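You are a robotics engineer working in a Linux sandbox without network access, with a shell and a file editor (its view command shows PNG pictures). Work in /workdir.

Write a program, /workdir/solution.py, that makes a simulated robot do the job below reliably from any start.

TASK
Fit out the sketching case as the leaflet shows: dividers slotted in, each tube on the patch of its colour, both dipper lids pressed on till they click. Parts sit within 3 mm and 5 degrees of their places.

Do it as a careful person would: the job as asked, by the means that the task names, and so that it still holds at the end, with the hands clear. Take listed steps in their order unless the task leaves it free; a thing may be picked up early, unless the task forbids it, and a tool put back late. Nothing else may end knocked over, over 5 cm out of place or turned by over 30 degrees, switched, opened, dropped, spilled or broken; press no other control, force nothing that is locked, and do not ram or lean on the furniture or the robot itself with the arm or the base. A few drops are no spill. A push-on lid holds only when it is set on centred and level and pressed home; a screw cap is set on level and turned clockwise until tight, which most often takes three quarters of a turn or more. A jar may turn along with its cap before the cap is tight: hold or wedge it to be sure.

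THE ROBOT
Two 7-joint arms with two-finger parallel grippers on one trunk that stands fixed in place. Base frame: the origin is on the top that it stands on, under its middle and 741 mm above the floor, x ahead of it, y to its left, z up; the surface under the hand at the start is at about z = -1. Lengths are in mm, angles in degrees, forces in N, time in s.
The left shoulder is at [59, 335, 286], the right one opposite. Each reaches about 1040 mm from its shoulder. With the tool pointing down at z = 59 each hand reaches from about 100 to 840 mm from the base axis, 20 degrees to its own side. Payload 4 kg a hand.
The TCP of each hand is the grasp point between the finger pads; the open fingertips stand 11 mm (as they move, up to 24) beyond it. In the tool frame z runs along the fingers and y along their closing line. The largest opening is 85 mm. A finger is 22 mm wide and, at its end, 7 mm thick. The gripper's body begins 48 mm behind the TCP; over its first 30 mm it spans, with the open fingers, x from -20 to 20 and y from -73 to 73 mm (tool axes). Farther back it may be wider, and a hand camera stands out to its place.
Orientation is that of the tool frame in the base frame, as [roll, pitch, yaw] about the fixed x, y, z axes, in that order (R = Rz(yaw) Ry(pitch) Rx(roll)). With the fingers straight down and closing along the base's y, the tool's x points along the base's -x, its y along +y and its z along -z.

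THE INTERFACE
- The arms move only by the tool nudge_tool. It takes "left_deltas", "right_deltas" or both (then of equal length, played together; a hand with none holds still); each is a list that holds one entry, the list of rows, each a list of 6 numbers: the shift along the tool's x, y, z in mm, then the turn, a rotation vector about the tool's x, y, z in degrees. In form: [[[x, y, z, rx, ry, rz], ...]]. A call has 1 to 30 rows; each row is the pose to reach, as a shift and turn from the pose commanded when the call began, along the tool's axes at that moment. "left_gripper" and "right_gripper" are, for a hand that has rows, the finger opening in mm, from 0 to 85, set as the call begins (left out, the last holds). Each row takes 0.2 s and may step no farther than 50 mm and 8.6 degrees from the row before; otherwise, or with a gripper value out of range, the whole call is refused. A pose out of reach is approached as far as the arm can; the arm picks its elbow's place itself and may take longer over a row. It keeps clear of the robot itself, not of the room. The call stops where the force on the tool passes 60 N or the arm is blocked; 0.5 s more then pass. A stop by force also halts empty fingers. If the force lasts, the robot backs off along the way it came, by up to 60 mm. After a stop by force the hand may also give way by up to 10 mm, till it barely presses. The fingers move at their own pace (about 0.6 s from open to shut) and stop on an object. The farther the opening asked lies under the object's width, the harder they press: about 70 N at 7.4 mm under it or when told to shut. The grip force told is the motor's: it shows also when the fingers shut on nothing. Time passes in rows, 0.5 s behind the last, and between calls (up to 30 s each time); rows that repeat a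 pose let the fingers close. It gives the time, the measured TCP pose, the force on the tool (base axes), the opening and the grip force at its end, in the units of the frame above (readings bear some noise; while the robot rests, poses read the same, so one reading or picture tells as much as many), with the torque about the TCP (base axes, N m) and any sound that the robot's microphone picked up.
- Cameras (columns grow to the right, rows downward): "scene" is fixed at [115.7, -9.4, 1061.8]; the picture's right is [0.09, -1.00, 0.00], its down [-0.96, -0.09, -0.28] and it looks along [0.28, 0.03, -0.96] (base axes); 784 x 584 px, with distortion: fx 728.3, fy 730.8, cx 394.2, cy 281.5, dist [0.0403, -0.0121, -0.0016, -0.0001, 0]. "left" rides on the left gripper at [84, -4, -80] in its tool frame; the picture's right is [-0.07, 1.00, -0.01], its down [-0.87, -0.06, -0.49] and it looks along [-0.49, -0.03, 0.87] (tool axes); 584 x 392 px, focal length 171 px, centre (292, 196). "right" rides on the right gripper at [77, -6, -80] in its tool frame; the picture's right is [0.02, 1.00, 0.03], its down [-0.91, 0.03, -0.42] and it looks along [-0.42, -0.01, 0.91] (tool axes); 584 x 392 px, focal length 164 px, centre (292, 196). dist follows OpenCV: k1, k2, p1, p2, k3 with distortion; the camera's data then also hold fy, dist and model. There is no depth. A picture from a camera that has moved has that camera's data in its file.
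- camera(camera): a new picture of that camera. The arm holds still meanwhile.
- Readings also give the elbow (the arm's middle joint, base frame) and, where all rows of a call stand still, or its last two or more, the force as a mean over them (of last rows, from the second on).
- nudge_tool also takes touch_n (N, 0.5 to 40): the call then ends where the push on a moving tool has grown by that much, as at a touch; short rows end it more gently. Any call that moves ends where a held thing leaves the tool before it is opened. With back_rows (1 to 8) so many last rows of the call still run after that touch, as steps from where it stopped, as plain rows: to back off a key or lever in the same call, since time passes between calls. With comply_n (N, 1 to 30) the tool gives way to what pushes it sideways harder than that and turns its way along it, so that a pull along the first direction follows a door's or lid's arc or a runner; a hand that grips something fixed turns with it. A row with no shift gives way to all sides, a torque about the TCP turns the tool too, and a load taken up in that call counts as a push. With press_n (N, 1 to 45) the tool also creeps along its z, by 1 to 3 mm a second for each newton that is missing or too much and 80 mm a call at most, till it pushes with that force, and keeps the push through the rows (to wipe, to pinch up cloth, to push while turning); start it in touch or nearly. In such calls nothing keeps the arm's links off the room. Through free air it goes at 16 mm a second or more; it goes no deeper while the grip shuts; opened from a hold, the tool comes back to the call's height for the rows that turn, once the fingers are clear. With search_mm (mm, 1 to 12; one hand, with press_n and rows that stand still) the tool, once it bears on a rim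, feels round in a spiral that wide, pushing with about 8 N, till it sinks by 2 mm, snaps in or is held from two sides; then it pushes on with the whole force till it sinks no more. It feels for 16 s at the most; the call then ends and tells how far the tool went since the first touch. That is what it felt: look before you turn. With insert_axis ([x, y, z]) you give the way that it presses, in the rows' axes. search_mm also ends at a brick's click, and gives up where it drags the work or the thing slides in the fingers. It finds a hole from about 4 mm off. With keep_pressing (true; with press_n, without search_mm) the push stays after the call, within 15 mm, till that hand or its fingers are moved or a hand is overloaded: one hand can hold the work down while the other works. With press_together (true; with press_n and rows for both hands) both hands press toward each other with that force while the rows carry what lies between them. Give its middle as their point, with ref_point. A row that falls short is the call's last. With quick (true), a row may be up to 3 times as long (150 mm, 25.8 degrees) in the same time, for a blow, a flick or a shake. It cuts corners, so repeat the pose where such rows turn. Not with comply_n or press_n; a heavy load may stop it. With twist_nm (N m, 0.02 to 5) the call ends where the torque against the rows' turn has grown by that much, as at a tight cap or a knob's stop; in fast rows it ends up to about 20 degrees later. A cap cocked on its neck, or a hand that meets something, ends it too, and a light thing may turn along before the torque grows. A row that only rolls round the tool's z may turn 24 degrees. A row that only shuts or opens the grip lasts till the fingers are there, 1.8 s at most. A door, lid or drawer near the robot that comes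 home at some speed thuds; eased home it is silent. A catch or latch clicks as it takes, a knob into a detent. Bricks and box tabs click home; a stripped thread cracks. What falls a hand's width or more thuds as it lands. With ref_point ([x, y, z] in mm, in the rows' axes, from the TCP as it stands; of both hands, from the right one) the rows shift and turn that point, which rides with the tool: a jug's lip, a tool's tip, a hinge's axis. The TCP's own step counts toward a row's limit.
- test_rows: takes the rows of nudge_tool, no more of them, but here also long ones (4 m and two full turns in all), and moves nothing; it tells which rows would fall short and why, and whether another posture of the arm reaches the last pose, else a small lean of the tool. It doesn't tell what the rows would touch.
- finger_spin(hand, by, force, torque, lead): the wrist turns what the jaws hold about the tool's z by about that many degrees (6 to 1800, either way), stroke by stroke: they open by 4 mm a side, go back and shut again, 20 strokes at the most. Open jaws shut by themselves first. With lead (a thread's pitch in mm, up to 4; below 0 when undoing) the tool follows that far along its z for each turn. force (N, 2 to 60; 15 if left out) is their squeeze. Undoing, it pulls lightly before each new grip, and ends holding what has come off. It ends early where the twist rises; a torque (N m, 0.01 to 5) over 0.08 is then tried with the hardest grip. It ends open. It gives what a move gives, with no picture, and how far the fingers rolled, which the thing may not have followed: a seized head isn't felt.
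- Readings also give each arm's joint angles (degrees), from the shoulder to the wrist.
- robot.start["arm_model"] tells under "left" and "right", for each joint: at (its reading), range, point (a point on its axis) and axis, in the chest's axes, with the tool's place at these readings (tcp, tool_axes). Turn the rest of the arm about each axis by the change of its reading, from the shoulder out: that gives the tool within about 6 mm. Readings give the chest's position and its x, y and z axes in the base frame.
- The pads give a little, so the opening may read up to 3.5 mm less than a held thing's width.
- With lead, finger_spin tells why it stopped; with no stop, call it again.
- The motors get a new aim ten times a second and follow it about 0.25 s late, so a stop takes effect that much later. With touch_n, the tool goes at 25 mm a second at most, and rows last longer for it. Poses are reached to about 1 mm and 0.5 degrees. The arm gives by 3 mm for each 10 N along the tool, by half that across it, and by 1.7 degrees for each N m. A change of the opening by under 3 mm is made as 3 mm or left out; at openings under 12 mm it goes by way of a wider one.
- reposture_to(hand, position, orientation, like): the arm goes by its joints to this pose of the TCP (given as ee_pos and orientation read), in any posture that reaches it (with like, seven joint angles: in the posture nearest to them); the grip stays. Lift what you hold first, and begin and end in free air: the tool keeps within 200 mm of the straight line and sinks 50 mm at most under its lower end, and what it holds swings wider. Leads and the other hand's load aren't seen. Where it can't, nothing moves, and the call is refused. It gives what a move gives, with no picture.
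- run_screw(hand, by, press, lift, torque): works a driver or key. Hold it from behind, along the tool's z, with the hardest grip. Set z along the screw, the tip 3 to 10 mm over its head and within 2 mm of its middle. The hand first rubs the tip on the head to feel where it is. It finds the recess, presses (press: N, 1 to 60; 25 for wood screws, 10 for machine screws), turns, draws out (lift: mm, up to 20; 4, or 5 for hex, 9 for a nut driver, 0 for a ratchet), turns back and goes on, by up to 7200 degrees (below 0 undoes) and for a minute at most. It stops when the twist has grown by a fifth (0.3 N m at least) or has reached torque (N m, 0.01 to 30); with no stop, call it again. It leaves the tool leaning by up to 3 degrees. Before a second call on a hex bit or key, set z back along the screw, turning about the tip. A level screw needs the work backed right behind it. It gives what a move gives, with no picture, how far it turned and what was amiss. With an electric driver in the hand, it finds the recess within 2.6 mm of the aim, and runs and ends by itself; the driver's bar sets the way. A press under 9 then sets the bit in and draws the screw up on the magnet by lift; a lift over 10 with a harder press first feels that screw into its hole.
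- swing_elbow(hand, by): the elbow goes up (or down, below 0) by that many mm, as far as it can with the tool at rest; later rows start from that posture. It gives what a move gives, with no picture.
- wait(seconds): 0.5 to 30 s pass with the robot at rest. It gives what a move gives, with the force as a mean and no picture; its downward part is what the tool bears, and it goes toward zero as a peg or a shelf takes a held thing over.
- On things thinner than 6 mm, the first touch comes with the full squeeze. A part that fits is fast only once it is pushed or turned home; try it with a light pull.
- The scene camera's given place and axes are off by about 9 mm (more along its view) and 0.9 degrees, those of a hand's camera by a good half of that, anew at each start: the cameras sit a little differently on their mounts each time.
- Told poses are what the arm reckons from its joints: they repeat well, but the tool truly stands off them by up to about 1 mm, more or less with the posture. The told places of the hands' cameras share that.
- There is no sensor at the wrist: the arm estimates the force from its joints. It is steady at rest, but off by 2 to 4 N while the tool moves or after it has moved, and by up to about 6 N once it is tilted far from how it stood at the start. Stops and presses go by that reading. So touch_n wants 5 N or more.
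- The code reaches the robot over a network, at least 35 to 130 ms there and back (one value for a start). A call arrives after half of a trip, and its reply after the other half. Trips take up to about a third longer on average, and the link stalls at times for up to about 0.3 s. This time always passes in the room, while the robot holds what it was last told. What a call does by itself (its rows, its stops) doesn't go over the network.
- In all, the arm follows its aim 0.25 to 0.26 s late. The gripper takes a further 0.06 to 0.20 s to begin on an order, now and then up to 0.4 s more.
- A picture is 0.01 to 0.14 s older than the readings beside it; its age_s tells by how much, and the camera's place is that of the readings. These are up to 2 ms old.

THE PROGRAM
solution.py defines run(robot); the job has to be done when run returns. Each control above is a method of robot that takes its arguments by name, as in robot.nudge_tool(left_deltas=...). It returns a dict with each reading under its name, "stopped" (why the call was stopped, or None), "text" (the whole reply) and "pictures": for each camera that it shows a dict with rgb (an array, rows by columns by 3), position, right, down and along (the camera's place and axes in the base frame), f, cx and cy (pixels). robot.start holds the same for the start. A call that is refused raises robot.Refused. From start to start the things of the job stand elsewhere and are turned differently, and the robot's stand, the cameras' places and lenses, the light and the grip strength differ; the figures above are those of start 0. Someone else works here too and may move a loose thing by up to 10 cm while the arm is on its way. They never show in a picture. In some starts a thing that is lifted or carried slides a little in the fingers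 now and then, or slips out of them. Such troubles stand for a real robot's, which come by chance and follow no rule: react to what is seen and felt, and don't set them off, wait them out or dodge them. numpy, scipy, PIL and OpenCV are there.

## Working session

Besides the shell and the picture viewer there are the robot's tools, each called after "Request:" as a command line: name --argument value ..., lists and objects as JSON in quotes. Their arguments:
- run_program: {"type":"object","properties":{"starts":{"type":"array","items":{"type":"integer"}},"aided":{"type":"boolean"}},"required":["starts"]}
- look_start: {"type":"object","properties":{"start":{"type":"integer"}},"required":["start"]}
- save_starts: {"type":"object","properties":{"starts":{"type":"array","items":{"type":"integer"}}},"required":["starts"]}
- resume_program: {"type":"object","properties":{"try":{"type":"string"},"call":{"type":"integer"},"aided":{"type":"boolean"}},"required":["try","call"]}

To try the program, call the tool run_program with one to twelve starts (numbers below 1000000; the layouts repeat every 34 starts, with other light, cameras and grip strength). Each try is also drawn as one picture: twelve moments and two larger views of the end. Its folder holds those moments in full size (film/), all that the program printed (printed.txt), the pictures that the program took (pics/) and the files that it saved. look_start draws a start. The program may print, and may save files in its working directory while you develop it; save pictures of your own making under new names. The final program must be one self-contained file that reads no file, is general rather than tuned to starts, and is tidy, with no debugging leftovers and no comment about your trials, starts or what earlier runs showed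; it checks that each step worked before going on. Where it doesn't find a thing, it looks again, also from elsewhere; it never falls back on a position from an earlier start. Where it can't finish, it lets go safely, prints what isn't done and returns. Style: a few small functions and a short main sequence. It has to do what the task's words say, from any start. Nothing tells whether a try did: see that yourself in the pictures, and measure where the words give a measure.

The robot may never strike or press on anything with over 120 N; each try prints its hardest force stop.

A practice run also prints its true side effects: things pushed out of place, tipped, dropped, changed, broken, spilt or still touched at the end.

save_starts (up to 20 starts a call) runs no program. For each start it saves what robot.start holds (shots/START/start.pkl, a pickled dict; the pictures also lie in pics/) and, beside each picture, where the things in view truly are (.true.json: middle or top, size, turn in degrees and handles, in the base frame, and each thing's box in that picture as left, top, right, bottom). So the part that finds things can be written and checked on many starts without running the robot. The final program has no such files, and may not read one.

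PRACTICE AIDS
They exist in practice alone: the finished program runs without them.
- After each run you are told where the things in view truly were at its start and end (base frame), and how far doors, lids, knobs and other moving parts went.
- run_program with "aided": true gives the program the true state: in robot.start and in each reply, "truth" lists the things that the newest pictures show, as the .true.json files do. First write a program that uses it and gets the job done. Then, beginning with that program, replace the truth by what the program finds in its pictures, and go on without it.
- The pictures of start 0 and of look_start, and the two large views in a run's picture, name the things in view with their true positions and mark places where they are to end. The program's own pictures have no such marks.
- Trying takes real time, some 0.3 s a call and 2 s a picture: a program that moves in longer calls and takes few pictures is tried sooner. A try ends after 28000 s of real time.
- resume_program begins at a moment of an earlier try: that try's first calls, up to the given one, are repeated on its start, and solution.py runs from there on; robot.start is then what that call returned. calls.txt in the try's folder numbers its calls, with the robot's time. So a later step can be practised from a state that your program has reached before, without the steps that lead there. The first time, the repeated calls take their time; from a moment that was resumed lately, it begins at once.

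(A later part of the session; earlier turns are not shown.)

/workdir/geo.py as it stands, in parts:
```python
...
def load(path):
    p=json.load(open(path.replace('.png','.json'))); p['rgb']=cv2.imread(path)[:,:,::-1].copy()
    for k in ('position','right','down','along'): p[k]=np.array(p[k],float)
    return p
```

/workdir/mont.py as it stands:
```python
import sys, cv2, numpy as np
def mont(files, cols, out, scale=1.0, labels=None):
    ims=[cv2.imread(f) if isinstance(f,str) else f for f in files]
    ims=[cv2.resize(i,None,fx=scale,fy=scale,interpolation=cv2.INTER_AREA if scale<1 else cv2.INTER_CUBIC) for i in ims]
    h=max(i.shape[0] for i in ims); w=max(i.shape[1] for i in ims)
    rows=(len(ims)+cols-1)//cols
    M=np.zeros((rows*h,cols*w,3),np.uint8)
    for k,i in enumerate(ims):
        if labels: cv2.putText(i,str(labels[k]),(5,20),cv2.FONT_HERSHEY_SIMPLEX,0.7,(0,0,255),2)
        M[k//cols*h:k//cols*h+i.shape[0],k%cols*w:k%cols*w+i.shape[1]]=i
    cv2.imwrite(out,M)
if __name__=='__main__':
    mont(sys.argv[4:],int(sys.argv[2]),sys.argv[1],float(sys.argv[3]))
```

Request:
run_program --starts '[0]' --aided true

```text
start 0: the program ran to its end; ended at 56 s after 50 calls; force stops 0; side effects: none; picture: runs/004_start0/film.png
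truly, at the start (base frame, mm): long divider middle [443.0, 167.0, 27.0], turned 171.0 degrees; long divider middle [451.0, 210.0, 30.0], turned 174.0 degrees; short divider middle [440.0, 247.0, 30.0], turned 168.0 degrees; short divider middle [458.0, 289.0, 30.0], turned -6.0 degrees; short divider middle [462.0, 328.0, 30.0], turned 174.0 degrees; short divider middle [466.0, 367.0, 30.0], turned 174.0 degrees; yellow gouache tube middle [287.0, -294.0, 23.0], turned 1.0 degrees; red gouache tube middle [422.0, -315.0, 23.0], turned 171.0 degrees; blue gouache tube middle [341.0, -329.0, 23.0], turned -169.0 degrees; green gouache tube middle [513.0, -319.0, 23.0], turned -27.0 degrees; white gouache tube middle [177.0, -333.0, 23.0], turned -176.0 degrees; water dipper middle [254.0, -205.0, 27.0], turned -156.0 degrees; travel brush middle [309.0, 310.0, 25.0], turned 84.0 degrees; water dipper middle [561.0, -317.0, 15.0], turned -170.0 degrees; travel brush middle [260.0, 315.0, 25.0], turned 84.0 degrees; round sponge middle [478.0, -249.0, 24.0]
truly, at the end (base frame, mm): long divider middle [443.0, 167.0, 27.0], turned 171.0 degrees; long divider middle [451.0, 210.0, 30.0], turned 174.0 degrees; short divider middle [440.0, 247.0, 30.0], turned 168.0 degrees; short divider middle [458.0, 289.0, 30.0], turned -6.0 degrees; short divider middle [462.0, 328.0, 30.0], turned 174.0 degrees; short divider middle [466.0, 367.0, 30.0], turned 174.0 degrees; yellow gouache tube middle [287.0, -294.0, 23.0], turned 1.0 degrees; red gouache tube middle [422.0, -315.0, 23.0], turned 171.0 degrees; blue gouache tube middle [341.0, -329.0, 23.0], turned -169.0 degrees; green gouache tube middle [513.0, -319.0, 23.0], turned -27.0 degrees; white gouache tube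 middle [177.0, -333.0, 23.0], turned -176.0 degrees; water dipper middle [254.0, -205.0, 27.0], turned -156.0 degrees; travel brush middle [309.0, 310.0, 25.0], turned 84.0 degrees; water dipper middle [561.0, -317.0, 15.0], turned -170.0 degrees; travel brush middle [260.0, 315.0, 25.0], turned 84.0 degrees; round sponge middle [478.0, -249.0, 24.0]
[35.0, 92.0, 25.0], 'yaw': -27.0, 'tilt': 7, 'foot_top_z': [8.0, 39.0]}, {'name': 'white gouache tube', 'centre': [177.0, -333.0, 23.0], 'size': [35.0, 92.0, 25.0], 'yaw': -176.0, 'tilt': 7, 'foot_top_z': [8.0, 39.0]}, {'name': 'water dipper', 'centre': [254.0, -205.0, 27.0], 'size': [40.0, 40.0, 32.0], 'yaw': -156.0, 'tilt': 0, 'foot_top_z': [11.0, 43.0]}, {'name': 'travel brush', 'centre': [309.0, 310.0, 25.0], 'size': [163.0, 10.0, 10.0], 'yaw': 84.0, 'tilt': 1, 'foot_top_z': [18.0, 31.0]}, {'name': 'water dipper', 'centre': [561.0, -317.0, 15.0], 'size': [40.0, 40.0, 32.0], 'yaw': -170.0, 'tilt': 0, 'foot_top_z': [-1.0, 31.0]}, {'name': 'travel brush', 'centre': [260.0, 315.0, 25.0], 'size': [163.0, 10.0, 10.0], 'yaw': 84.0, 'tilt': 1, 'foot_top_z': [18.0, 31.0]}, {'name': 'round sponge', 'centre': [478.0, -249.0, 24.0], 'corners': [[494.0, -232.0, 35.0], [456.0, -247.0, 35.0], [462.0, -265.0, 35.0], [501.0, -250.0, 35.0]], 'top_z': 37.0}]
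right cmd [ 400. -300.  300.] got [421.3, -493.7, 298.0] [179.6, 0.6, 179.9] F [1.9, -0.5, -0.9] w 85.2 0.0 J [-73.8, 46.8, -98.0, 92.0, 46.2, 93.7, 156.8] None t 41.8
left cmd [440. 260. 150.] got [397.3, 312.1, 263.6] [179.4, -4.7, -179.8] F [0.0, -0.6, 0.0] w 85.2 0.0 J [-34.7, 15.8, -47.5, 102.4, 11.7, 71.9, 163.5] stopped in row 3 (left hand): the arm was blocked (upper arm on something outside); the commanded pose is now the measured one t 42.9
left cmd [440. 260.  80.] got [401.9, 307.5, 251.4] [178.7, -3.5, -179.8] F [0.1, 0.4, 0.2] w 85.2 0.0 J [-27.9, 14.9, -40.2, 104.1, 10.9, 68.5, 163.8] stopped in row 2 (left hand): the arm was blocked (upper arm on something outside); the commanded pose is now the measured one t 44.8
left cmd [300. 300.  80.] got [299.8, 300.1, 80.2] [179.9, -0.1, 179.7] F [-0.5, 0.5, 2.6] w 85.2 0.0 J [-16.9, 21.8, -29.8, 140.4, 28.3, 23.1, 142.8] None t 46.5
left cmd [440. 150.  80.] got [440.4, 149.9, 80.3] [179.8, 0.0, -89.9] F [1.6, 0.2, 1.8] w 85.2 0.0 J [23.0, 33.2, -3.0, 109.1, 2.6, 37.9, 62.3] None t 49.8
left cmd [440. 260.  80.] got [440.2, 260.4, 80.0] [179.9, -0.2, -90.0] F [-0.1, -0.5, 1.1] w 85.2 0.1 J [6.5, 30.2, -4.7, 115.8, 3.8, 34.1, 76.2] None t 51.1
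left cmd [440. 340.  80.] got [439.4, 340.2, 79.8] [179.9, -0.2, -90.0] F [-0.6, -1.2, 0.5] w 85.2 0.0 J [-6.2, 29.8, -5.8, 117.0, 4.8, 33.6, 87.1] None t 52.2
left cmd [380. 330. 300.] got [380.5, 330.1, 300.7] [180.0, 0.1, 180.0] F [0.4, -1.8, -0.2] w 85.2 0.2 J [-43.0, 5.6, -46.4, 103.8, 4.3, 72.3, 175.4] None t 55.9
```

```bash
cd /workdir/runs/004_start0; ls . pics | head -100 | tr '\n' ' '; cut -c1-330 printed.txt | grep -v "^\[{" | head -80; head -20 calls.txt | cut -c1-200
```

```text
.: calls.txt film film.png pics printed.txt solution.py  pics: 000_left.json 000_left.png 000_right.json 000_right.png 000_scene.json 000_scene.png 003_right.json 003_right.png 006_right.json 006_right.png 008_right.json 008_right.png 010_right.json 010_right.png 013_right.json 013_right.png 015_right.json 015_right.png 017_right.json 017_right.png 020_right.json 020_right.png 022_right.json 022_right.png 024_right.json 024_right.png 027_right.json 027_right.png 029_right.json 029_right.png 031_right.json 031_right.png 035_right.json 035_right.png 037_right.json 037_right.png 040_right.json 040_right.png 042_right.json 042_right.png 045_left.json 045_left.png 048_left.json 048_left.png 050_left.json 050_left.png 052_left.json 052_left.png 055_left.json 055_left.png 057_left.json 057_left.png 058_scene.json 058_scene.png dict_keys(['stopped', 'text', 't', 'left_ee_pos', 'left_orientation', 'left_contact_force', 'left_ft_torque', 'left_width', 'left_finger_force', 'left_joint angles', 'left_elbow', 'right_ee_pos', 'right_orientation', 'right_contact_force', 'right_ft_torque', 'right_width', 'right_finger_force', 'right_joint angles', 'right_elbow
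left cmd [380. 330. 300.] got [380.2, 330.6, 299.6] [-179.9, 0.1, -180.0] F [-0.4, -1.0, 1.0] w 85.2 0.1 J [-44.2, 5.8, -47.6, 104.0, 4.4, 72.1, 175.4] None t 2.0
t: 2.0
left_ee_pos: [380.2, 330.6, 299.6]
left_orientation: [-179.9, 0.1, -180.0]
left_contact_force: [-0.4, -1.0, 1.0]
left_ft_torque: [-0.18, -0.04, 0.05]
left_width: 85.2
left_finger_force: 0.1
left_joint angles: [-44.2, 5.8, -47.6, 104.0, 4.4, 72.1, 175.4]
left_elbow: [82.0, 362.0, 704.9]
right_ee_pos: [442.2, -126.2, 337.1]
right_orientation: [-180.0, 0.0, -179.9]
right_contact_force: [0.1, -0.1, -0.1]
right_ft_torque: [0.02, 0.01, 0.01]
right_width: 85.2
right_finger_force: 0.1
right_joint angles: [6.0, 19.7, -31.8, 80.1, 10.3, 83.1, 142.5]
right_elbow: [198.8, -322.1, 683.0]
left joints allow a turn about the tool's z of: [0.0, -350.0]
chest position: [-0.1, 0.0, 286.0]
chest axes: [[1.0, 0.0, 0.0], [0.0, 1.0, 0.0], [0.0, 0.0, 1.0]]
dict_keys(['stopped', 'text', 't', 'left_ee_pos', 'left_orientation', 'left_contact_force', 'left_ft_torque', 'left_width', 'left_finger_force', 'left_joint angles', 'left_elbow', 'right_ee_pos', 'right_orientation', 'right_contact_force', 'right_ft_torque', 'right_width', 'right_finger_force', 'right_joint angles', 'right_elbow
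right cmd [700. -80. 260.] got [700.0, -79.5, 259.8] [179.9, 5.0, -179.9] F [0.1, 1.0, 0.1] w 85.2 0.0 J [17.8, 58.4, -24.5, 22.9, 23.2, 96.0, 153.2] None t 4.2
right cmd [700.  40. 260.] got [698.0, -30.9, 259.6] [179.9, 5.3, -180.0] F [0.7, 0.9, 0.0] w 85.2 0.1 J [25.9, 67.4, -22.2, 1.1, 24.4, 106.8, 154.5] None t 6.0
right cmd [700. 160. 260.] got [697.4, -21.9, 258.8] [179.8, 5.9, 179.9] F [0.6, 0.0, -1.2] w 85.2 0.0 J [26.6, 67.4, -22.0, 1.3, 24.5, 106.1, 153.6] None t 7.7
right cmd [640. 160. 170.] got [637.9, -21.9, 168.0] [179.8, 5.9, 179.9] F [0.1, 0.4, -0.7] w 85.2 0.1 J [19.8, 52.3, -24.1, 54.1, 23.2, 72.3, 139.2] None t 9.7
right cmd [640.  40. 170.] got [637.4, -140.5, 167.7] [179.6, 6.0, 180.0] F [-0.1, -0.5, -0.6] w 85.2 0.0 J [6.0, 45.6, -26.1, 68.8, 22.7, 64.5, 146.8] None t 11.0
right cmd [640. -80. 170.] got [637.7, -261.6, 166.6] [179.6, 6.0, 180.0] F [1.3, 1.7, -0.4] w 85.2 0.2 J [-8.1, 42.6, -27.9, 75.7, 22.3, 60.9, 157.5] None t 12.4
right cmd [620. -70. 100.] got [619.0, -250.4, 96.4] [179.9, 6.0, 179.9] F [0.6, 1.1, 0.2] w 85.2 0.1 J [-6.3, 45.5, -25.8, 84.5, 25.5, 49.7, 152.4] None t 13.5
right cmd [620. 130. 100.] got [619.0, -51.6, 98.1] [179.5, 5.7, 179.9] F [-0.7, 0.3, -1.7] w 85.2 0.0 J [16.5, 52.1, -23.0, 68.7, 24.2, 58.5, 137.4] None t 16.1
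taken
dict_keys(['stopped', 'text', 'taken', 'truth', 'pictures'])
right cmd [400.   0. 200.] got [398.1, -180.8, 193.2] [179.5, -24.3, -179.9] F [0.4, -0.3, 1.0] w 85.2 0.0 J [-3.6, 36.6, -34.2, 89.5, 7.8, 81.0, 148.5] None t 18.9
right cmd [400.   0. 120.] got [398.6, -180.5, 114.0] [179.5, -24.4, -179.8] F [1.1, -2.7, 1.6] w 85.2 0.1 J [-1.7, 43.1, -31.0, 94.5, 10.4, 69.8, 148.4] None t 20.2
right cmd [400.   0.  90.] got [399.9, -180.6, 84.0] [179.6, 0.9, -180.0] F [2.0, 1.4, -0.5] w 85.2 0.1 J [4.9, 30.7, -25.3, 118.8, 22.8, 34.2, 134.0] None t 21.8
right cmd [480.   0.  80.] got [478.8, -180.4, 75.0] [179.6, 0.8, -180.0] F [0.8, -0.3, 0.0] w 85.2 0.1 J [2.4, 38.4, -25.4, 105.2, 23.9, 40.8, 138.9] None t 23.7
right cmd [400.  80.  80.] got [399.3, -100.6, 74.6] [-179.5, 0.5, -90.2] F [1.0, -1.7, 0.4] w 85.2 0.1 J [-9.0, 61.4, -76.5, 111.0, 67.0, 68.2, 175.4] None t 26.8
right cmd [ 400. -100.   80.] got [398.9, -280.9, 73.3] [179.3, -0.3, 89.8] F [1.2, 1.5, 0.7] w 85.2 0.0 J [-22.5, 34.5, -42.0, 124.0, 40.7, 35.2, 41.0] None t 32.1
right cmd [ 330. -200.  100.] got [329.5, -380.7, 92.0] [179.6, 0.8, 179.8] F [0.6, -0.2, -1.1] w 85.2 0.1 J [-61.1, 40.8, -72.3, 134.2, 57.5, 47.2, 127.6] None t 36.0
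right cmd [ 250. -160.   80.] got [273.4, -352.1, 77.8] [179.8, 0.5, 179.8] F [0.7, 0.4, -0.6] w 85.2 0.0 J [-59.1, 50.6, -85.0, 145.0, 68.7, 55.8, 102.1] None t 38.0
right cmd [ 450. -260.   80.] got [463.5, -448.0, 78.3] [-179.8, 2.0, 179.8] F [-23.6, 10.9, 2.7] w 84.9 0.1 J [-59.5, 61.8, -77.4, 110.0, 67.9, 68.7, 136.1] None t 39.7
right cmd [ 400. -300.  300.] got [421.3, -493.7, 298.0] [179.6, 0.6, 179.9] F [1.9, -0.5, -0.9] w 85.2 0.0 J [-73.8, 46.8, -98.0, 92.0, 46.2, 93.7, 156.8] None t 41.8
left cmd [440. 260. 150.] got [397.3, 312.1, 263.6] [179.4, -4.7, -179.8] F [0.0, -0.6, 0.0] w 85.2 0.0 J [-34.7, 15.8, -47.5, 102.4, 11.7, 71.9, 163.5] stopped in row 3 (left hand): the arm was blocked (upper arm on something outside); the commanded pose is now the measured one t 42.9
left cmd [440. 260.  80.] got [401.9, 307.5, 251.4] [178.7, -3.5, -179.8] F [0.1, 0.4, 0.2] w 85.2 0.0 J [-27.9, 14.9, -40.2, 104.1, 10.9, 68.5, 163.8] stopped in row 2 (left hand): the arm was blocked (upper arm on something outside); the commanded pose is now the measured one t 44.8
left cmd [300. 300.  80.] got [299.8, 300.1, 80.2] [179.9, -0.1, 179.7] F [-0.5, 0.5, 2.6] w 85.2 0.0 J [-16.9, 21.8, -29.8, 140.4, 28.3, 23.1, 142.8] None t 46.5
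left cmd [440. 150.  80.] got [440.4, 149.9, 80.3] [179.8, 0.0, -89.9] F [1.6, 0.2, 1.8] w 85.2 0.0 J [23.0, 33.2, -3.0, 109.1, 2.6, 37.9, 62.3] None t 49.8
left cmd [440. 260.  80.] got [440.2, 260.4, 80.0] [179.9, -0.2, -90.0] F [-0.1, -0.5, 1.1] w 85.2 0.1 J [6.5, 30.2, -4.7, 115.8, 3.8, 34.1, 76.2] None t 51.1
left cmd [440. 340.  80.] got [439.4, 340.2, 79.8] [179.9, -0.2, -90.0] F [-0.6, -1.2, 0.5] w 85.2 0.0 J [-6.2, 29.8, -5.8, 117.0, 4.8, 33.6, 87.1] None t 52.2
left cmd [380. 330. 300.] got [380.5, 330.1, 300.7] [180.0, 0.1, 180.0] F [0.4, -1.8, -0.2] w 85.2 0.2 J [-43.0, 5.6, -46.4, 103.8, 4.3, 72.3, 175.4] None t 55.9
1 2.0 s nudge_tool
2 4.2 s nudge_tool
3 4.3 s camera
4 6.0 s nudge_tool
5 6.1 s camera
6 7.7 s nudge_tool
7 7.8 s camera
8 9.7 s nudge_tool
9 9.8 s camera
10 11.0 s nudge_tool
11 11.2 s camera
12 12.4 s nudge_tool
13 12.5 s camera
14 13.5 s nudge_tool
15 13.6 s camera
16 16.1 s nudge_tool
17 16.2 s camera
18 18.9 s nudge_tool
19 19.0 s camera
20 20.2 s nudge_tool
```

View /workdir/runs/004_start0/film.png

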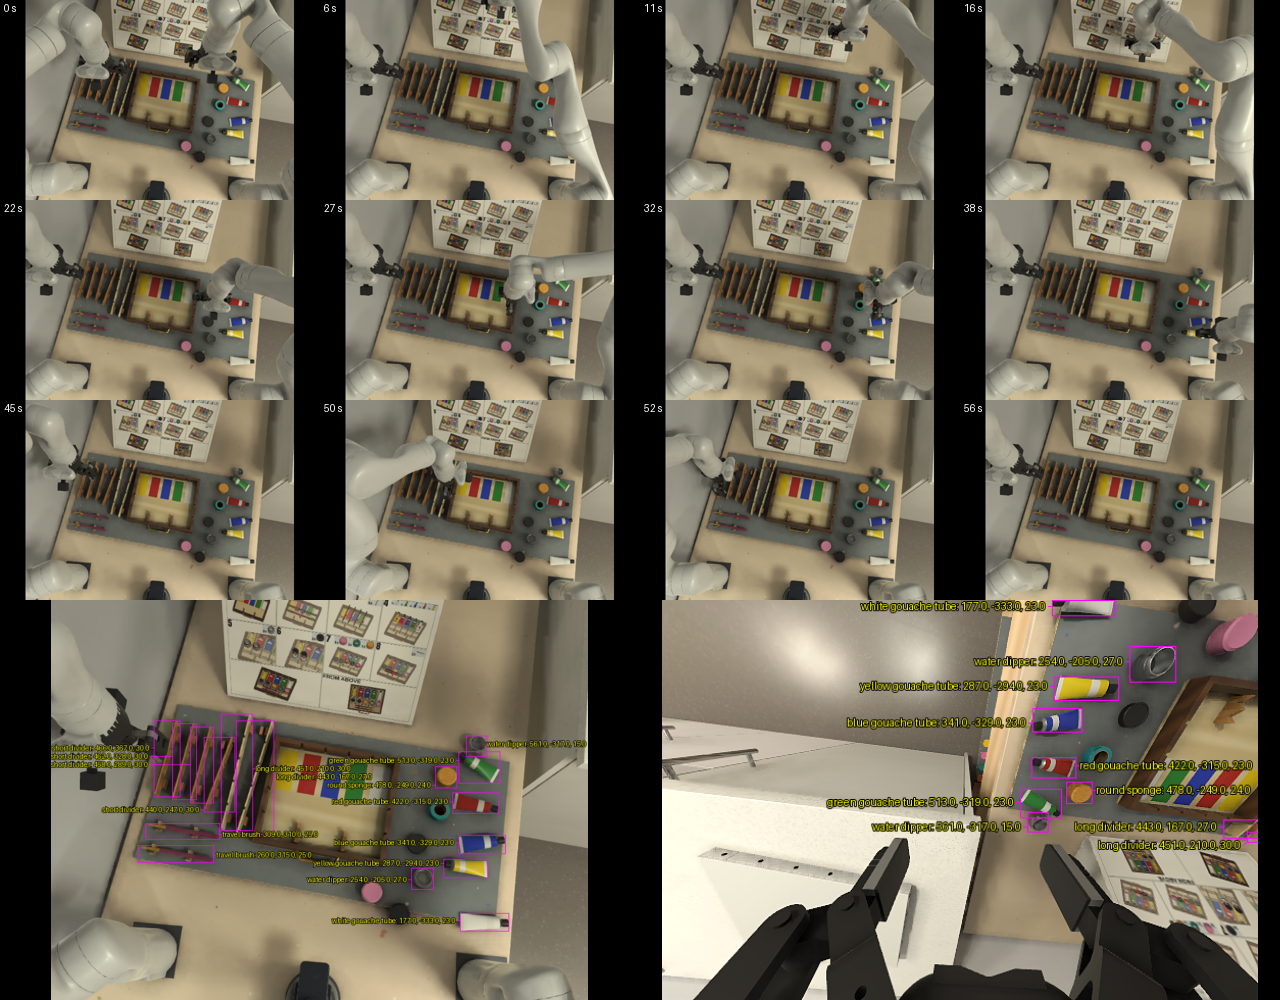

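```bash
cd /workdir; python3 -c "
from mont import mont
d='runs/004_start0/pics/'
mont([d+f+'.png' for f in ['008_right','010_right','020_right','031_right']],2,'v/a.jpg',1.6)
mont([d+f+'.png' for f in ['050_left','052_left','055_left','057_left']],2,'v/b.jpg',1.6)
"
```

```text
(no output)
```

View /workdir/v/a.jpg

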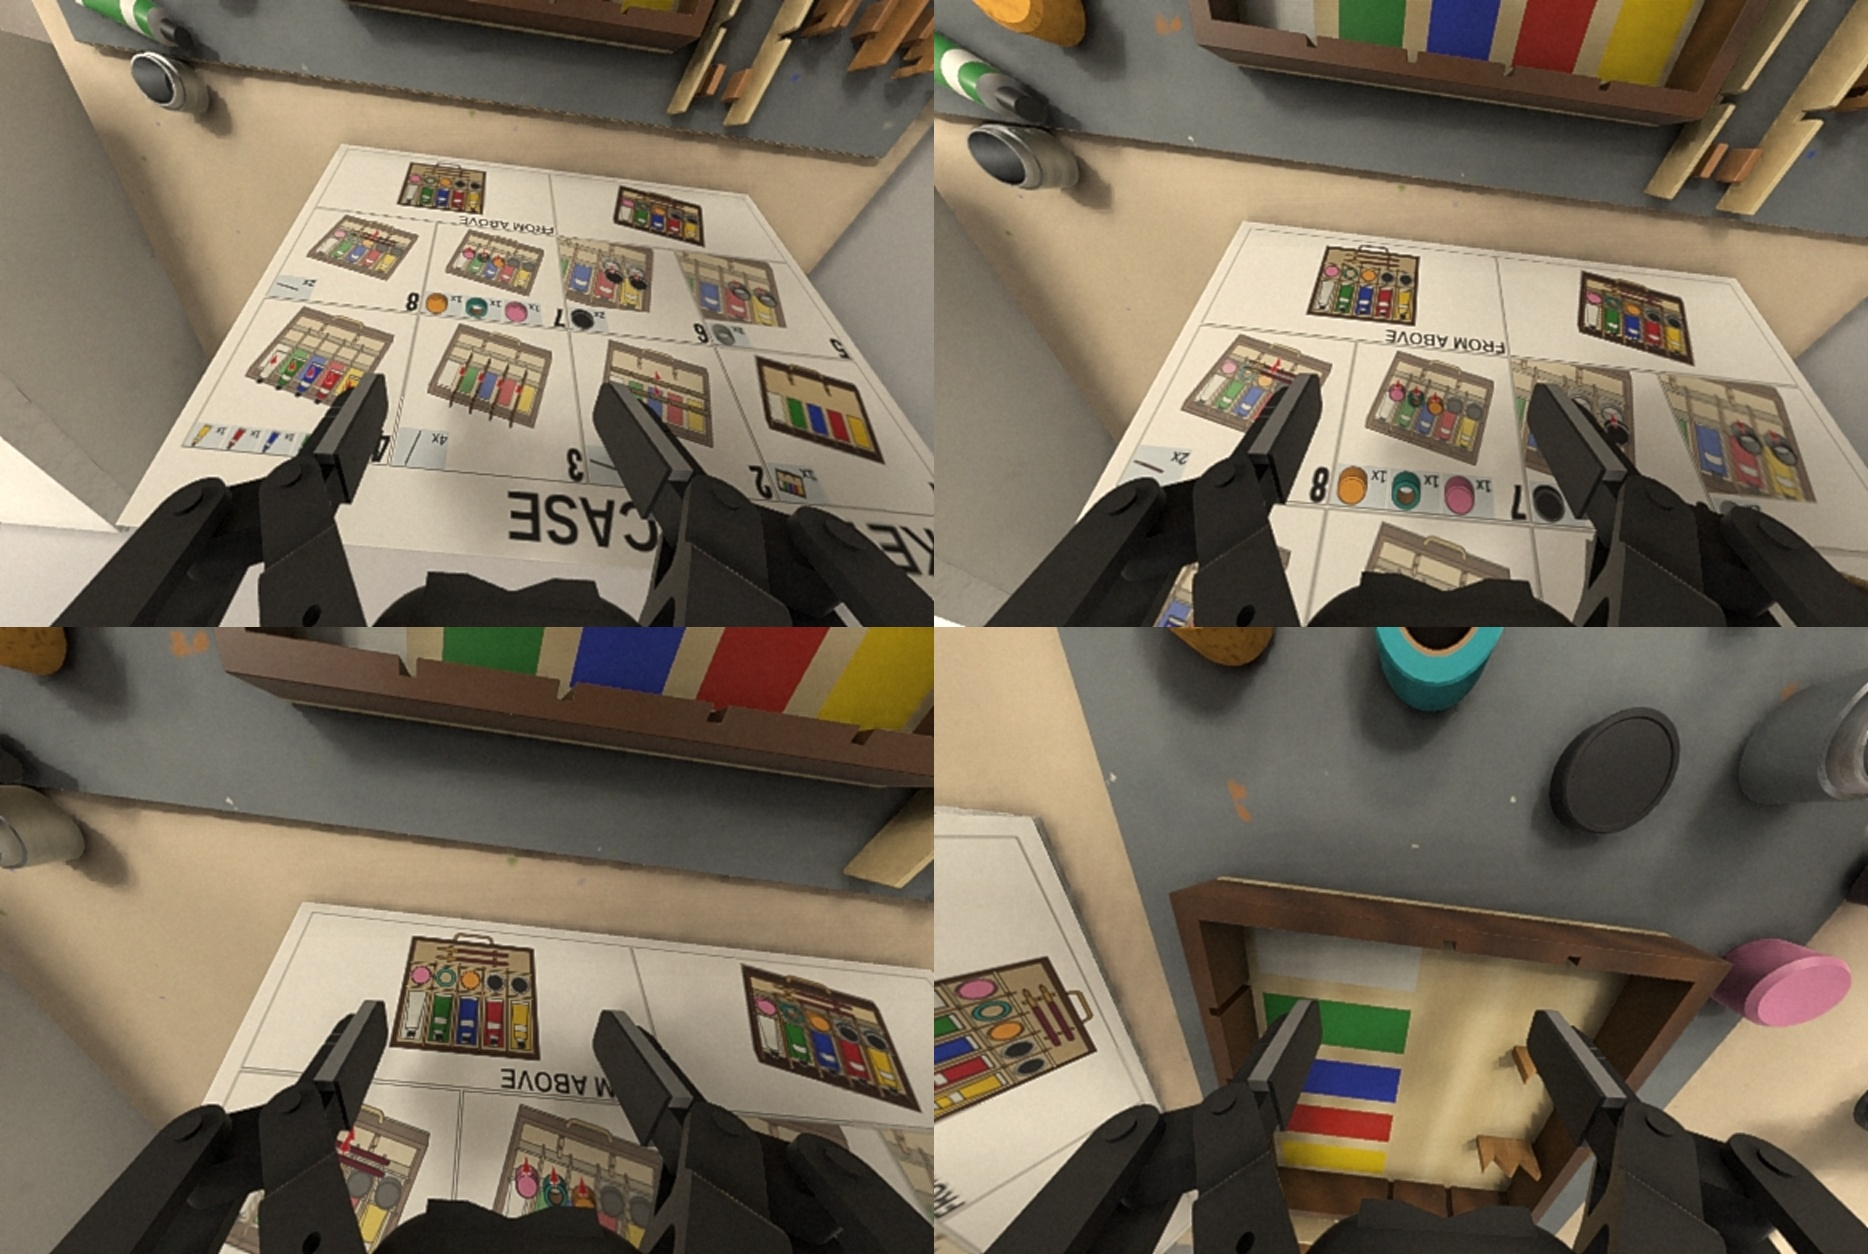

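View /workdir/v/b.jpg

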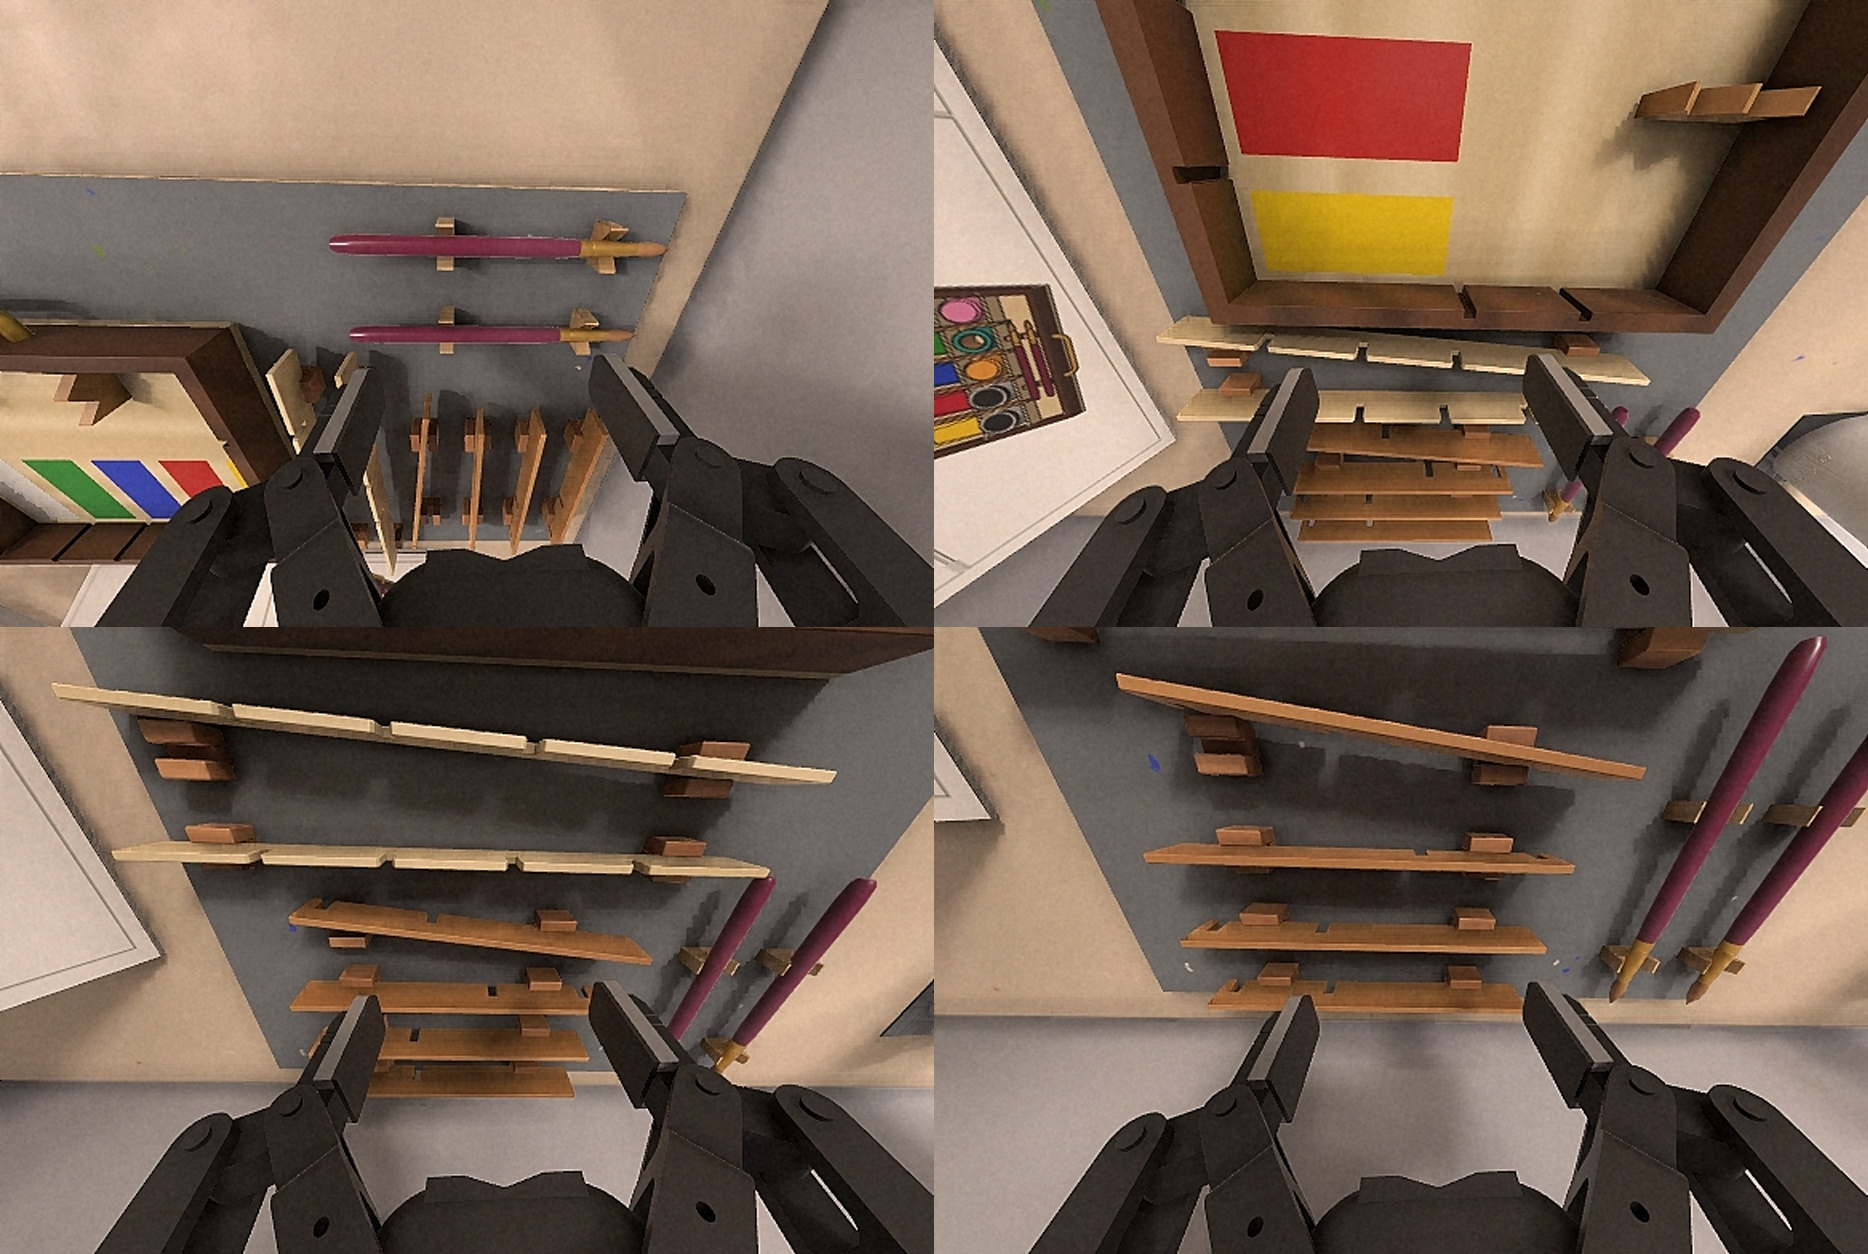

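```bash
cd /workdir; python3 - <<'E'
import json,numpy as np,cv2
for s in range(34):
    th=json.load(open(f'shots/{s}/pics/000_scene.true.json'))['things']
    br=[t for t in th if 'brush' in t['name']]
    dv=[t for t in th if 'divider' in t['name']]
    y0=np.median([(t['yaw']+45)%90-45 for t in br+dv])
    if s in (8,19): y0+=180
    c,sn=np.cos(np.radians(y0)),np.sin(np.radians(y0));R=np.array([[c,sn],[-sn,c]])
    o=np.array(dv[1]['centre'][:2])
    f=lambda t:"(%d,%d,%d|%d,%d)"%(*(R@(np.array(t['centre'][:2])-o)),t['centre'][2],(t['yaw']-y0+90)%360-90,t['tilt'])
    print(s,dv[0]['size'][0],' '.join(f(t) for t in dv+br),'| tilts',[t.get('tilt') for t in th if 'tube' in t['name'] or 'dipper' in t['name']])
im=cv2.imread('runs/004_start0/pics/020_right.png')
src=np.float32([[540,1060-627],[391,1047-627],[412,936-627],[534,947-627]])/1.6
H=cv2.getPerspectiveTransform(src,np.float32([[50,50],[50+278*3,50],[50+278*3,50+240*3],[50,50+240*3]]))
cv2.imwrite('v/a.jpg',cv2.warpPerspective(im,H,(940,880),flags=cv2.INTER_CUBIC))
E
```

```text
0 266.0 (-3,-43,27|177,2) (0,0,30|180,0) (-14,35,30|174,1) (-1,79,30|0,0) (-1,118,30|180,0) (-1,157,30|180,0) (-151,84,25|90,1) (-200,84,25|90,1) | tilts [7, 7, 7, 7, 7, 0, 0]
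1 259.0 (0,-35,20|0,0) (0,0,20|180,0) (0,39,20|180,0) (0,77,20|180,0) (0,115,20|180,0) (0,154,20|0,0) (-145,84,15|90,1) (-195,85,15|90,1) | tilts [7, 7, 21, 9, 7, 0, 0]
2 275.0 (0,-37,29|0,0) (0,0,29|180,0) (0,41,29|0,0) (0,82,29|0,0) (0,122,29|0,0) (0,162,29|0,0) (-155,88,24|90,1) (-206,88,24|90,1) | tilts [7, 8, 7, 7, 7, 0, 0]
3 271.0 (0,-37,26|0,0) (0,0,26|180,0) (0,40,26|0,0) (0,80,26|180,0) (0,120,26|0,0) (-1,161,26|180,0) (-153,86,21|90,1) (-204,85,21|90,1) | tilts [7, 7, 7, 7, 7, 0, 0]
4 262.0 (0,-35,25|0,0) (0,0,25|180,0) (0,40,25|180,0) (0,78,25|180,0) (0,117,25|180,0) (0,156,25|0,0) (-148,84,20|90,1) (-197,77,20|90,3) | tilts [7, 7, 7, 7, 7, 0, 0]
5 275.0 (0,-37,23|180,0) (0,0,23|180,0) (0,42,23|180,0) (0,82,23|0,0) (0,123,23|0,0) (1,163,23|180,0) (-155,90,18|90,1) (-206,91,18|90,1) | tilts [7, 10, 7, 7, 7, 0, 0]
6 276.0 (0,-45,23|180,0) (0,0,20|184,2) (0,34,23|180,0) (0,75,23|0,0) (0,115,23|180,0) (0,155,23|0,0) (-155,82,18|90,1) (-206,81,18|90,1) | tilts [7, 7, 7, 7, 7, 25, 0]
7 264.0 (0,-36,26|0,0) (0,0,26|180,0) (0,40,26|0,0) (-8,78,26|180,0) (0,118,26|0,0) (0,157,26|180,0) (-149,85,20|90,1) (-199,86,21|-90,0) | tilts [7, 7, 9, 7, 7, 0, 0]
8 262.0 (0,-36,26|180,0) (0,0,26|180,0) (0,39,26|0,0) (0,77,26|0,0) (0,116,26|180,0) (0,154,26|180,0) (-148,83,21|90,1) (-197,84,21|90,1) | tilts [7, 9, 7, 7, 7, 0, 0]
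9 263.0 (0,-36,25|0,0) (0,0,25|180,0) (0,40,25|180,0) (-8,71,25|186,0) (0,117,25|0,0) (0,156,25|0,0) (-149,85,19|90,1) (-198,84,19|90,1) | tilts [7, 7, 31, 7, 7, 0, 0]
10 261.0 (-23,-46,23|177,2) (0,0,22|177,2) (-3,33,26|0,0) (-3,72,26|180,0) (-4,110,26|180,0) (-3,149,26|0,0) (-151,78,20|90,1) (-200,78,20|90,1) | tilts [7, 1, 7, 7, 7, 0, 0]
11 267.0 (0,-36,30|180,0) (0,0,30|180,0) (0,40,30|0,0) (0,80,30|180,0) (0,119,30|180,0) (0,158,30|180,0) (-151,85,25|-90,0) (-201,85,25|90,1) | tilts [7, 7, 7, 7, 7, 0, 0]
12 259.0 (-1,-42,24|184,2) (0,0,27|180,0) (0,39,27|0,0) (0,77,27|0,0) (0,115,27|180,0) (0,153,27|180,0) (-147,83,22|90,1) (-195,83,22|90,1) | tilts [7, 7, 33, 7, 7, 0, 0]
13 270.0 (0,-36,30|180,0) (0,0,30|180,0) (0,41,30|0,0) (0,81,30|0,0) (0,120,30|180,0) (0,160,30|0,0) (-151,88,24|90,1) (-202,81,24|90,2) | tilts [7, 9, 7, 7, 7, 0, 0]
14 258.0 (0,-35,28|180,0) (0,0,28|180,0) (0,39,28|180,0) (0,77,28|180,0) (1,114,28|180,0) (1,152,28|0,0) (-144,85,23|90,1) (-192,85,23|90,1) | tilts [7, 7, 7, 7, 29, 0, 0]
15 277.0 (0,-38,23|0,0) (0,0,23|180,0) (0,42,23|0,0) (0,83,23|180,0) (0,123,23|180,0) (-1,164,23|180,0) (-156,89,17|90,1) | tilts [7, 7, 7, 7, 7, 0, 0]
16 267.0 (0,-36,21|0,0) (0,0,21|180,0) (0,40,21|0,0) (0,79,21|0,0) (0,118,21|0,0) (0,157,21|180,0) (-150,86,16|90,1) (-200,86,16|90,1) | tilts [7, 7, 7, 7, 7, 0, 0]
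17 258.0 (0,-34,22|0,0) (0,0,22|0,0) (0,39,22|180,0) (0,77,22|180,0) (0,115,22|0,0) (-10,153,22|179,0) (-145,84,16|90,1) (-194,84,17|-90,0) | tilts [7, 13, 20, 7, 7, 0, 0]
18 270.0 (0,-37,26|180,0) (0,0,26|180,0) (0,40,26|0,0) (0,80,26|180,0) (0,120,26|0,0) (1,160,26|180,0) (-152,88,21|90,1) (-202,88,21|-90,0) | tilts [7, 8, 10, 7, 7, 0, 0]
19 274.0 (0,-37,28|180,0) (0,0,28|180,0) (0,41,28|180,0) (0,82,28|180,0) (0,122,28|180,0) (0,163,28|180,0) (-154,89,23|90,1) (-206,89,23|90,1) | tilts [7, 1, 7, 7, 7, 0, 0]
20 276.0 (0,-37,26|180,0) (0,0,26|180,0) (0,42,26|180,0) (-1,82,26|0,0) (0,123,26|180,0) (-1,163,26|180,0) (-156,88,21|90,1) (-208,88,21|-90,0) | tilts [7, 7, 7, 7, 7, 0, 0]
21 257.0 (0,-35,24|180,0) (0,0,24|180,0) (0,39,24|180,0) (0,77,24|0,0) (-1,115,24|180,0) (-1,153,24|180,0) (-145,81,19|-90,0) (-194,82,19|90,1) | tilts [7, 10, 10, 16, 7, 0, 0]
22 257.0 (0,-34,23|180,0) (0,0,23|180,0) (0,39,23|0,0) (0,77,23|0,0) (0,115,23|0,0) (-1,153,23|180,0) (-145,83,17|90,1) (-193,83,17|90,1) | tilts [1, 7, 12, 27, 7, 0, 0]
23 262.0 (0,-36,22|180,0) (0,0,22|180,0) (0,40,22|0,0) (0,78,22|180,0) (0,117,22|180,0) (0,155,22|180,0) (-147,85,17|90,1) (-196,85,17|-90,0) | tilts [7, 9, 20, 7, 7, 0, 0]
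24 277.0 (0,-37,26|180,0) (0,0,26|180,0) (0,42,26|180,0) (-2,88,26|6,0) (0,123,26|180,0) (0,164,26|0,0) (-156,89,21|-90,0) (-208,89,21|-90,0) | tilts [7, 7, 7, 7, 7, 28, 0]
25 267.0 (0,-37,29|180,0) (0,0,29|180,0) (0,40,29|180,0) (-1,79,29|180,0) (0,118,29|0,0) (-1,158,29|180,0) (-152,84,24|90,1) (-201,84,24|90,1) | tilts [7, 7, 22, 7, 7, 0, 0]
26 268.0 (0,-37,25|0,0) (0,0,25|180,0) (1,39,25|180,0) (1,80,25|180,0) (1,119,25|180,0) (17,158,25|180,0) (-150,88,20|90,1) (-200,88,20|90,1) | tilts [7, 7, 7, 7, 7, 0, 0]
27 257.0 (1,-35,22|180,0) (0,0,22|180,0) (0,38,22|0,0) (0,76,22|0,0) (0,114,22|0,0) (0,152,22|180,0) (-145,81,17|90,1) (-193,81,17|-90,0) | tilts [7, 1, 7, 7, 7, 0, 0]
28 261.0 (0,-35,25|180,0) (0,0,25|180,0) (0,40,25|0,0) (0,78,25|180,0) (0,116,25|180,0) (0,155,25|0,0) (-146,84,20|90,1) (-196,84,20|-90,0) | tilts [7, 3, 20, 7, 7, 0, 0]
29 273.0 (0,-37,29|180,0) (0,0,29|180,0) (0,41,29|180,0) (0,81,29|180,0) (0,121,29|180,0) (-1,162,29|180,0) (-155,88,24|-90,0) (-206,87,23|90,1) | tilts [7, 7, 7, 7, 7, 0, 0]
30 263.0 (0,-36,22|180,0) (0,0,22|180,0) (0,40,22|0,0) (0,78,22|180,0) (0,117,22|0,0) (1,156,22|0,0) (-147,86,16|90,1) (-196,86,16|90,1) | tilts [1, 7, 7, 7, 7, 0, 0]
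31 263.0 (0,-36,24|180,0) (0,0,24|180,0) (0,40,24|0,0) (0,78,24|0,0) (-1,117,24|0,0) (0,156,24|0,0) (-149,84,19|90,1) (-198,84,19|-90,0) | tilts [7, 7, 7, 7, 7, 0, 0]
32 273.0 (0,-36,28|180,0) (0,0,28|180,0) (0,42,28|180,0) (0,82,28|180,0) (0,122,28|180,0) (2,163,28|180,0) (-153,90,23|90,1) (-204,90,23|90,1) | tilts [7, 7, 7, 7, 7, 0, 0]
33 272.0 (0,-37,27|180,0) (0,0,27|180,0) (0,41,27|0,0) (0,81,27|0,0) (-1,121,27|180,0) (-1,161,27|0,0) (-154,87,22|90,1) (-206,87,22|90,1) | tilts [7, 4, 1, 7, 7, 0, 0]
```

View /workdir/v/a.jpg

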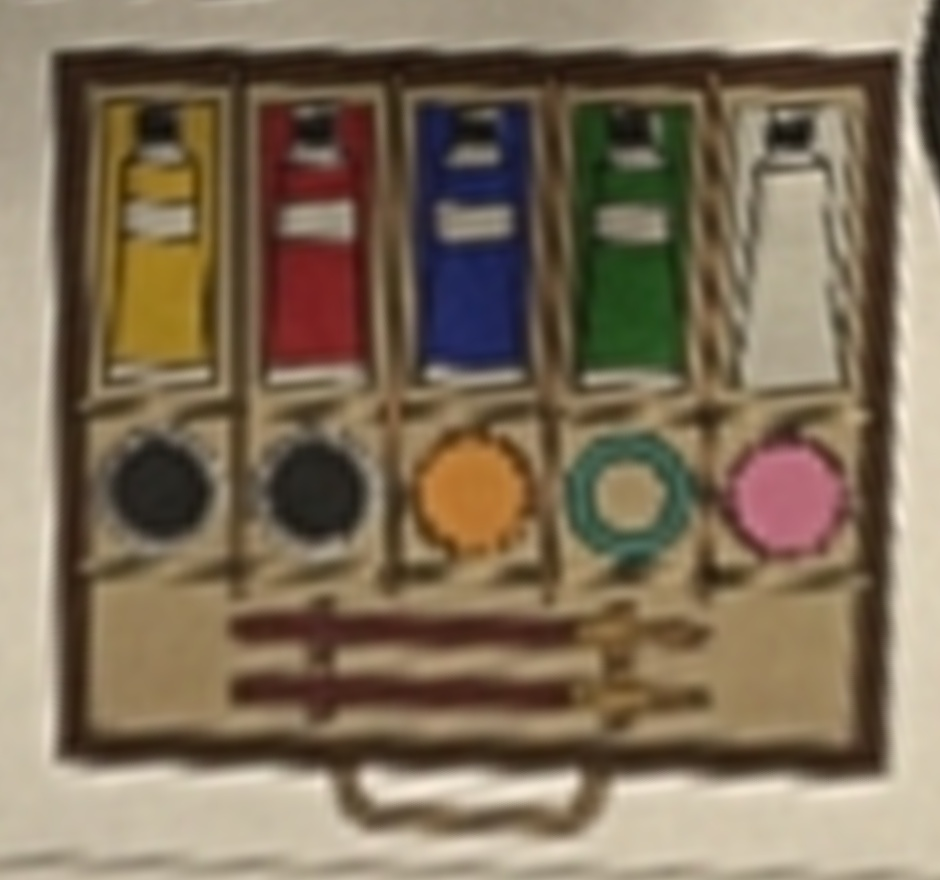

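Request:
save_starts --starts '[34,35,36,37,38,39,40,41,42,43,44,45,46,47,48,49,50,51,52,53]'

```text
shots/34: start.pkl, pics/000_scene.true.json, pics/000_right.true.json, pics/000_left.true.json
shots/35: start.pkl, pics/000_scene.true.json, pics/000_right.true.json, pics/000_left.true.json
shots/36: start.pkl, pics/000_scene.true.json, pics/000_right.true.json, pics/000_left.true.json
shots/37: start.pkl, pics/000_scene.true.json, pics/000_right.true.json, pics/000_left.true.json
shots/38: start.pkl, pics/000_scene.true.json, pics/000_right.true.json, pics/000_left.true.json
shots/39: start.pkl, pics/000_scene.true.json, pics/000_right.true.json, pics/000_left.true.json
shots/40: start.pkl, pics/000_scene.true.json, pics/000_right.true.json, pics/000_left.true.json
shots/41: start.pkl, pics/000_scene.true.json, pics/000_right.true.json, pics/000_left.true.json
shots/42: start.pkl, pics/000_scene.true.json, pics/000_right.true.json, pics/000_left.true.json
shots/43: start.pkl, pics/000_scene.true.json, pics/000_right.true.json, pics/000_left.true.json
shots/44: start.pkl, pics/000_scene.true.json, pics/000_right.true.json, pics/000_left.true.json
shots/45: start.pkl, pics/000_scene.true.json, pics/000_right.true.json, pics/000_left.true.json
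shots/46: start.pkl, pics/000_scene.true.json, pics/000_right.true.json, pics/000_left.true.json
shots/47: start.pkl, pics/000_scene.true.json, pics/000_right.true.json, pics/000_left.true.json
shots/48: start.pkl, pics/000_scene.true.json, pics/000_right.true.json, pics/000_left.true.json
shots/49: start.pkl, pics/000_scene.true.json, pics/000_right.true.json, pics/000_left.true.json
shots/50: start.pkl, pics/000_scene.true.json, pics/000_right.true.json, pics/000_left.true.json
shots/51: start.pkl, pics/000_scene.true.json, pics/000_right.true.json, pics/000_left.true.json
shots/52: start.pkl, pics/000_scene.true.json, pics/000_right.true.json, pics/000_left.true.json
shots/53: start.pkl, pics/000_scene.true.json, pics/000_right.true.json, pics/000_left.true.json
```

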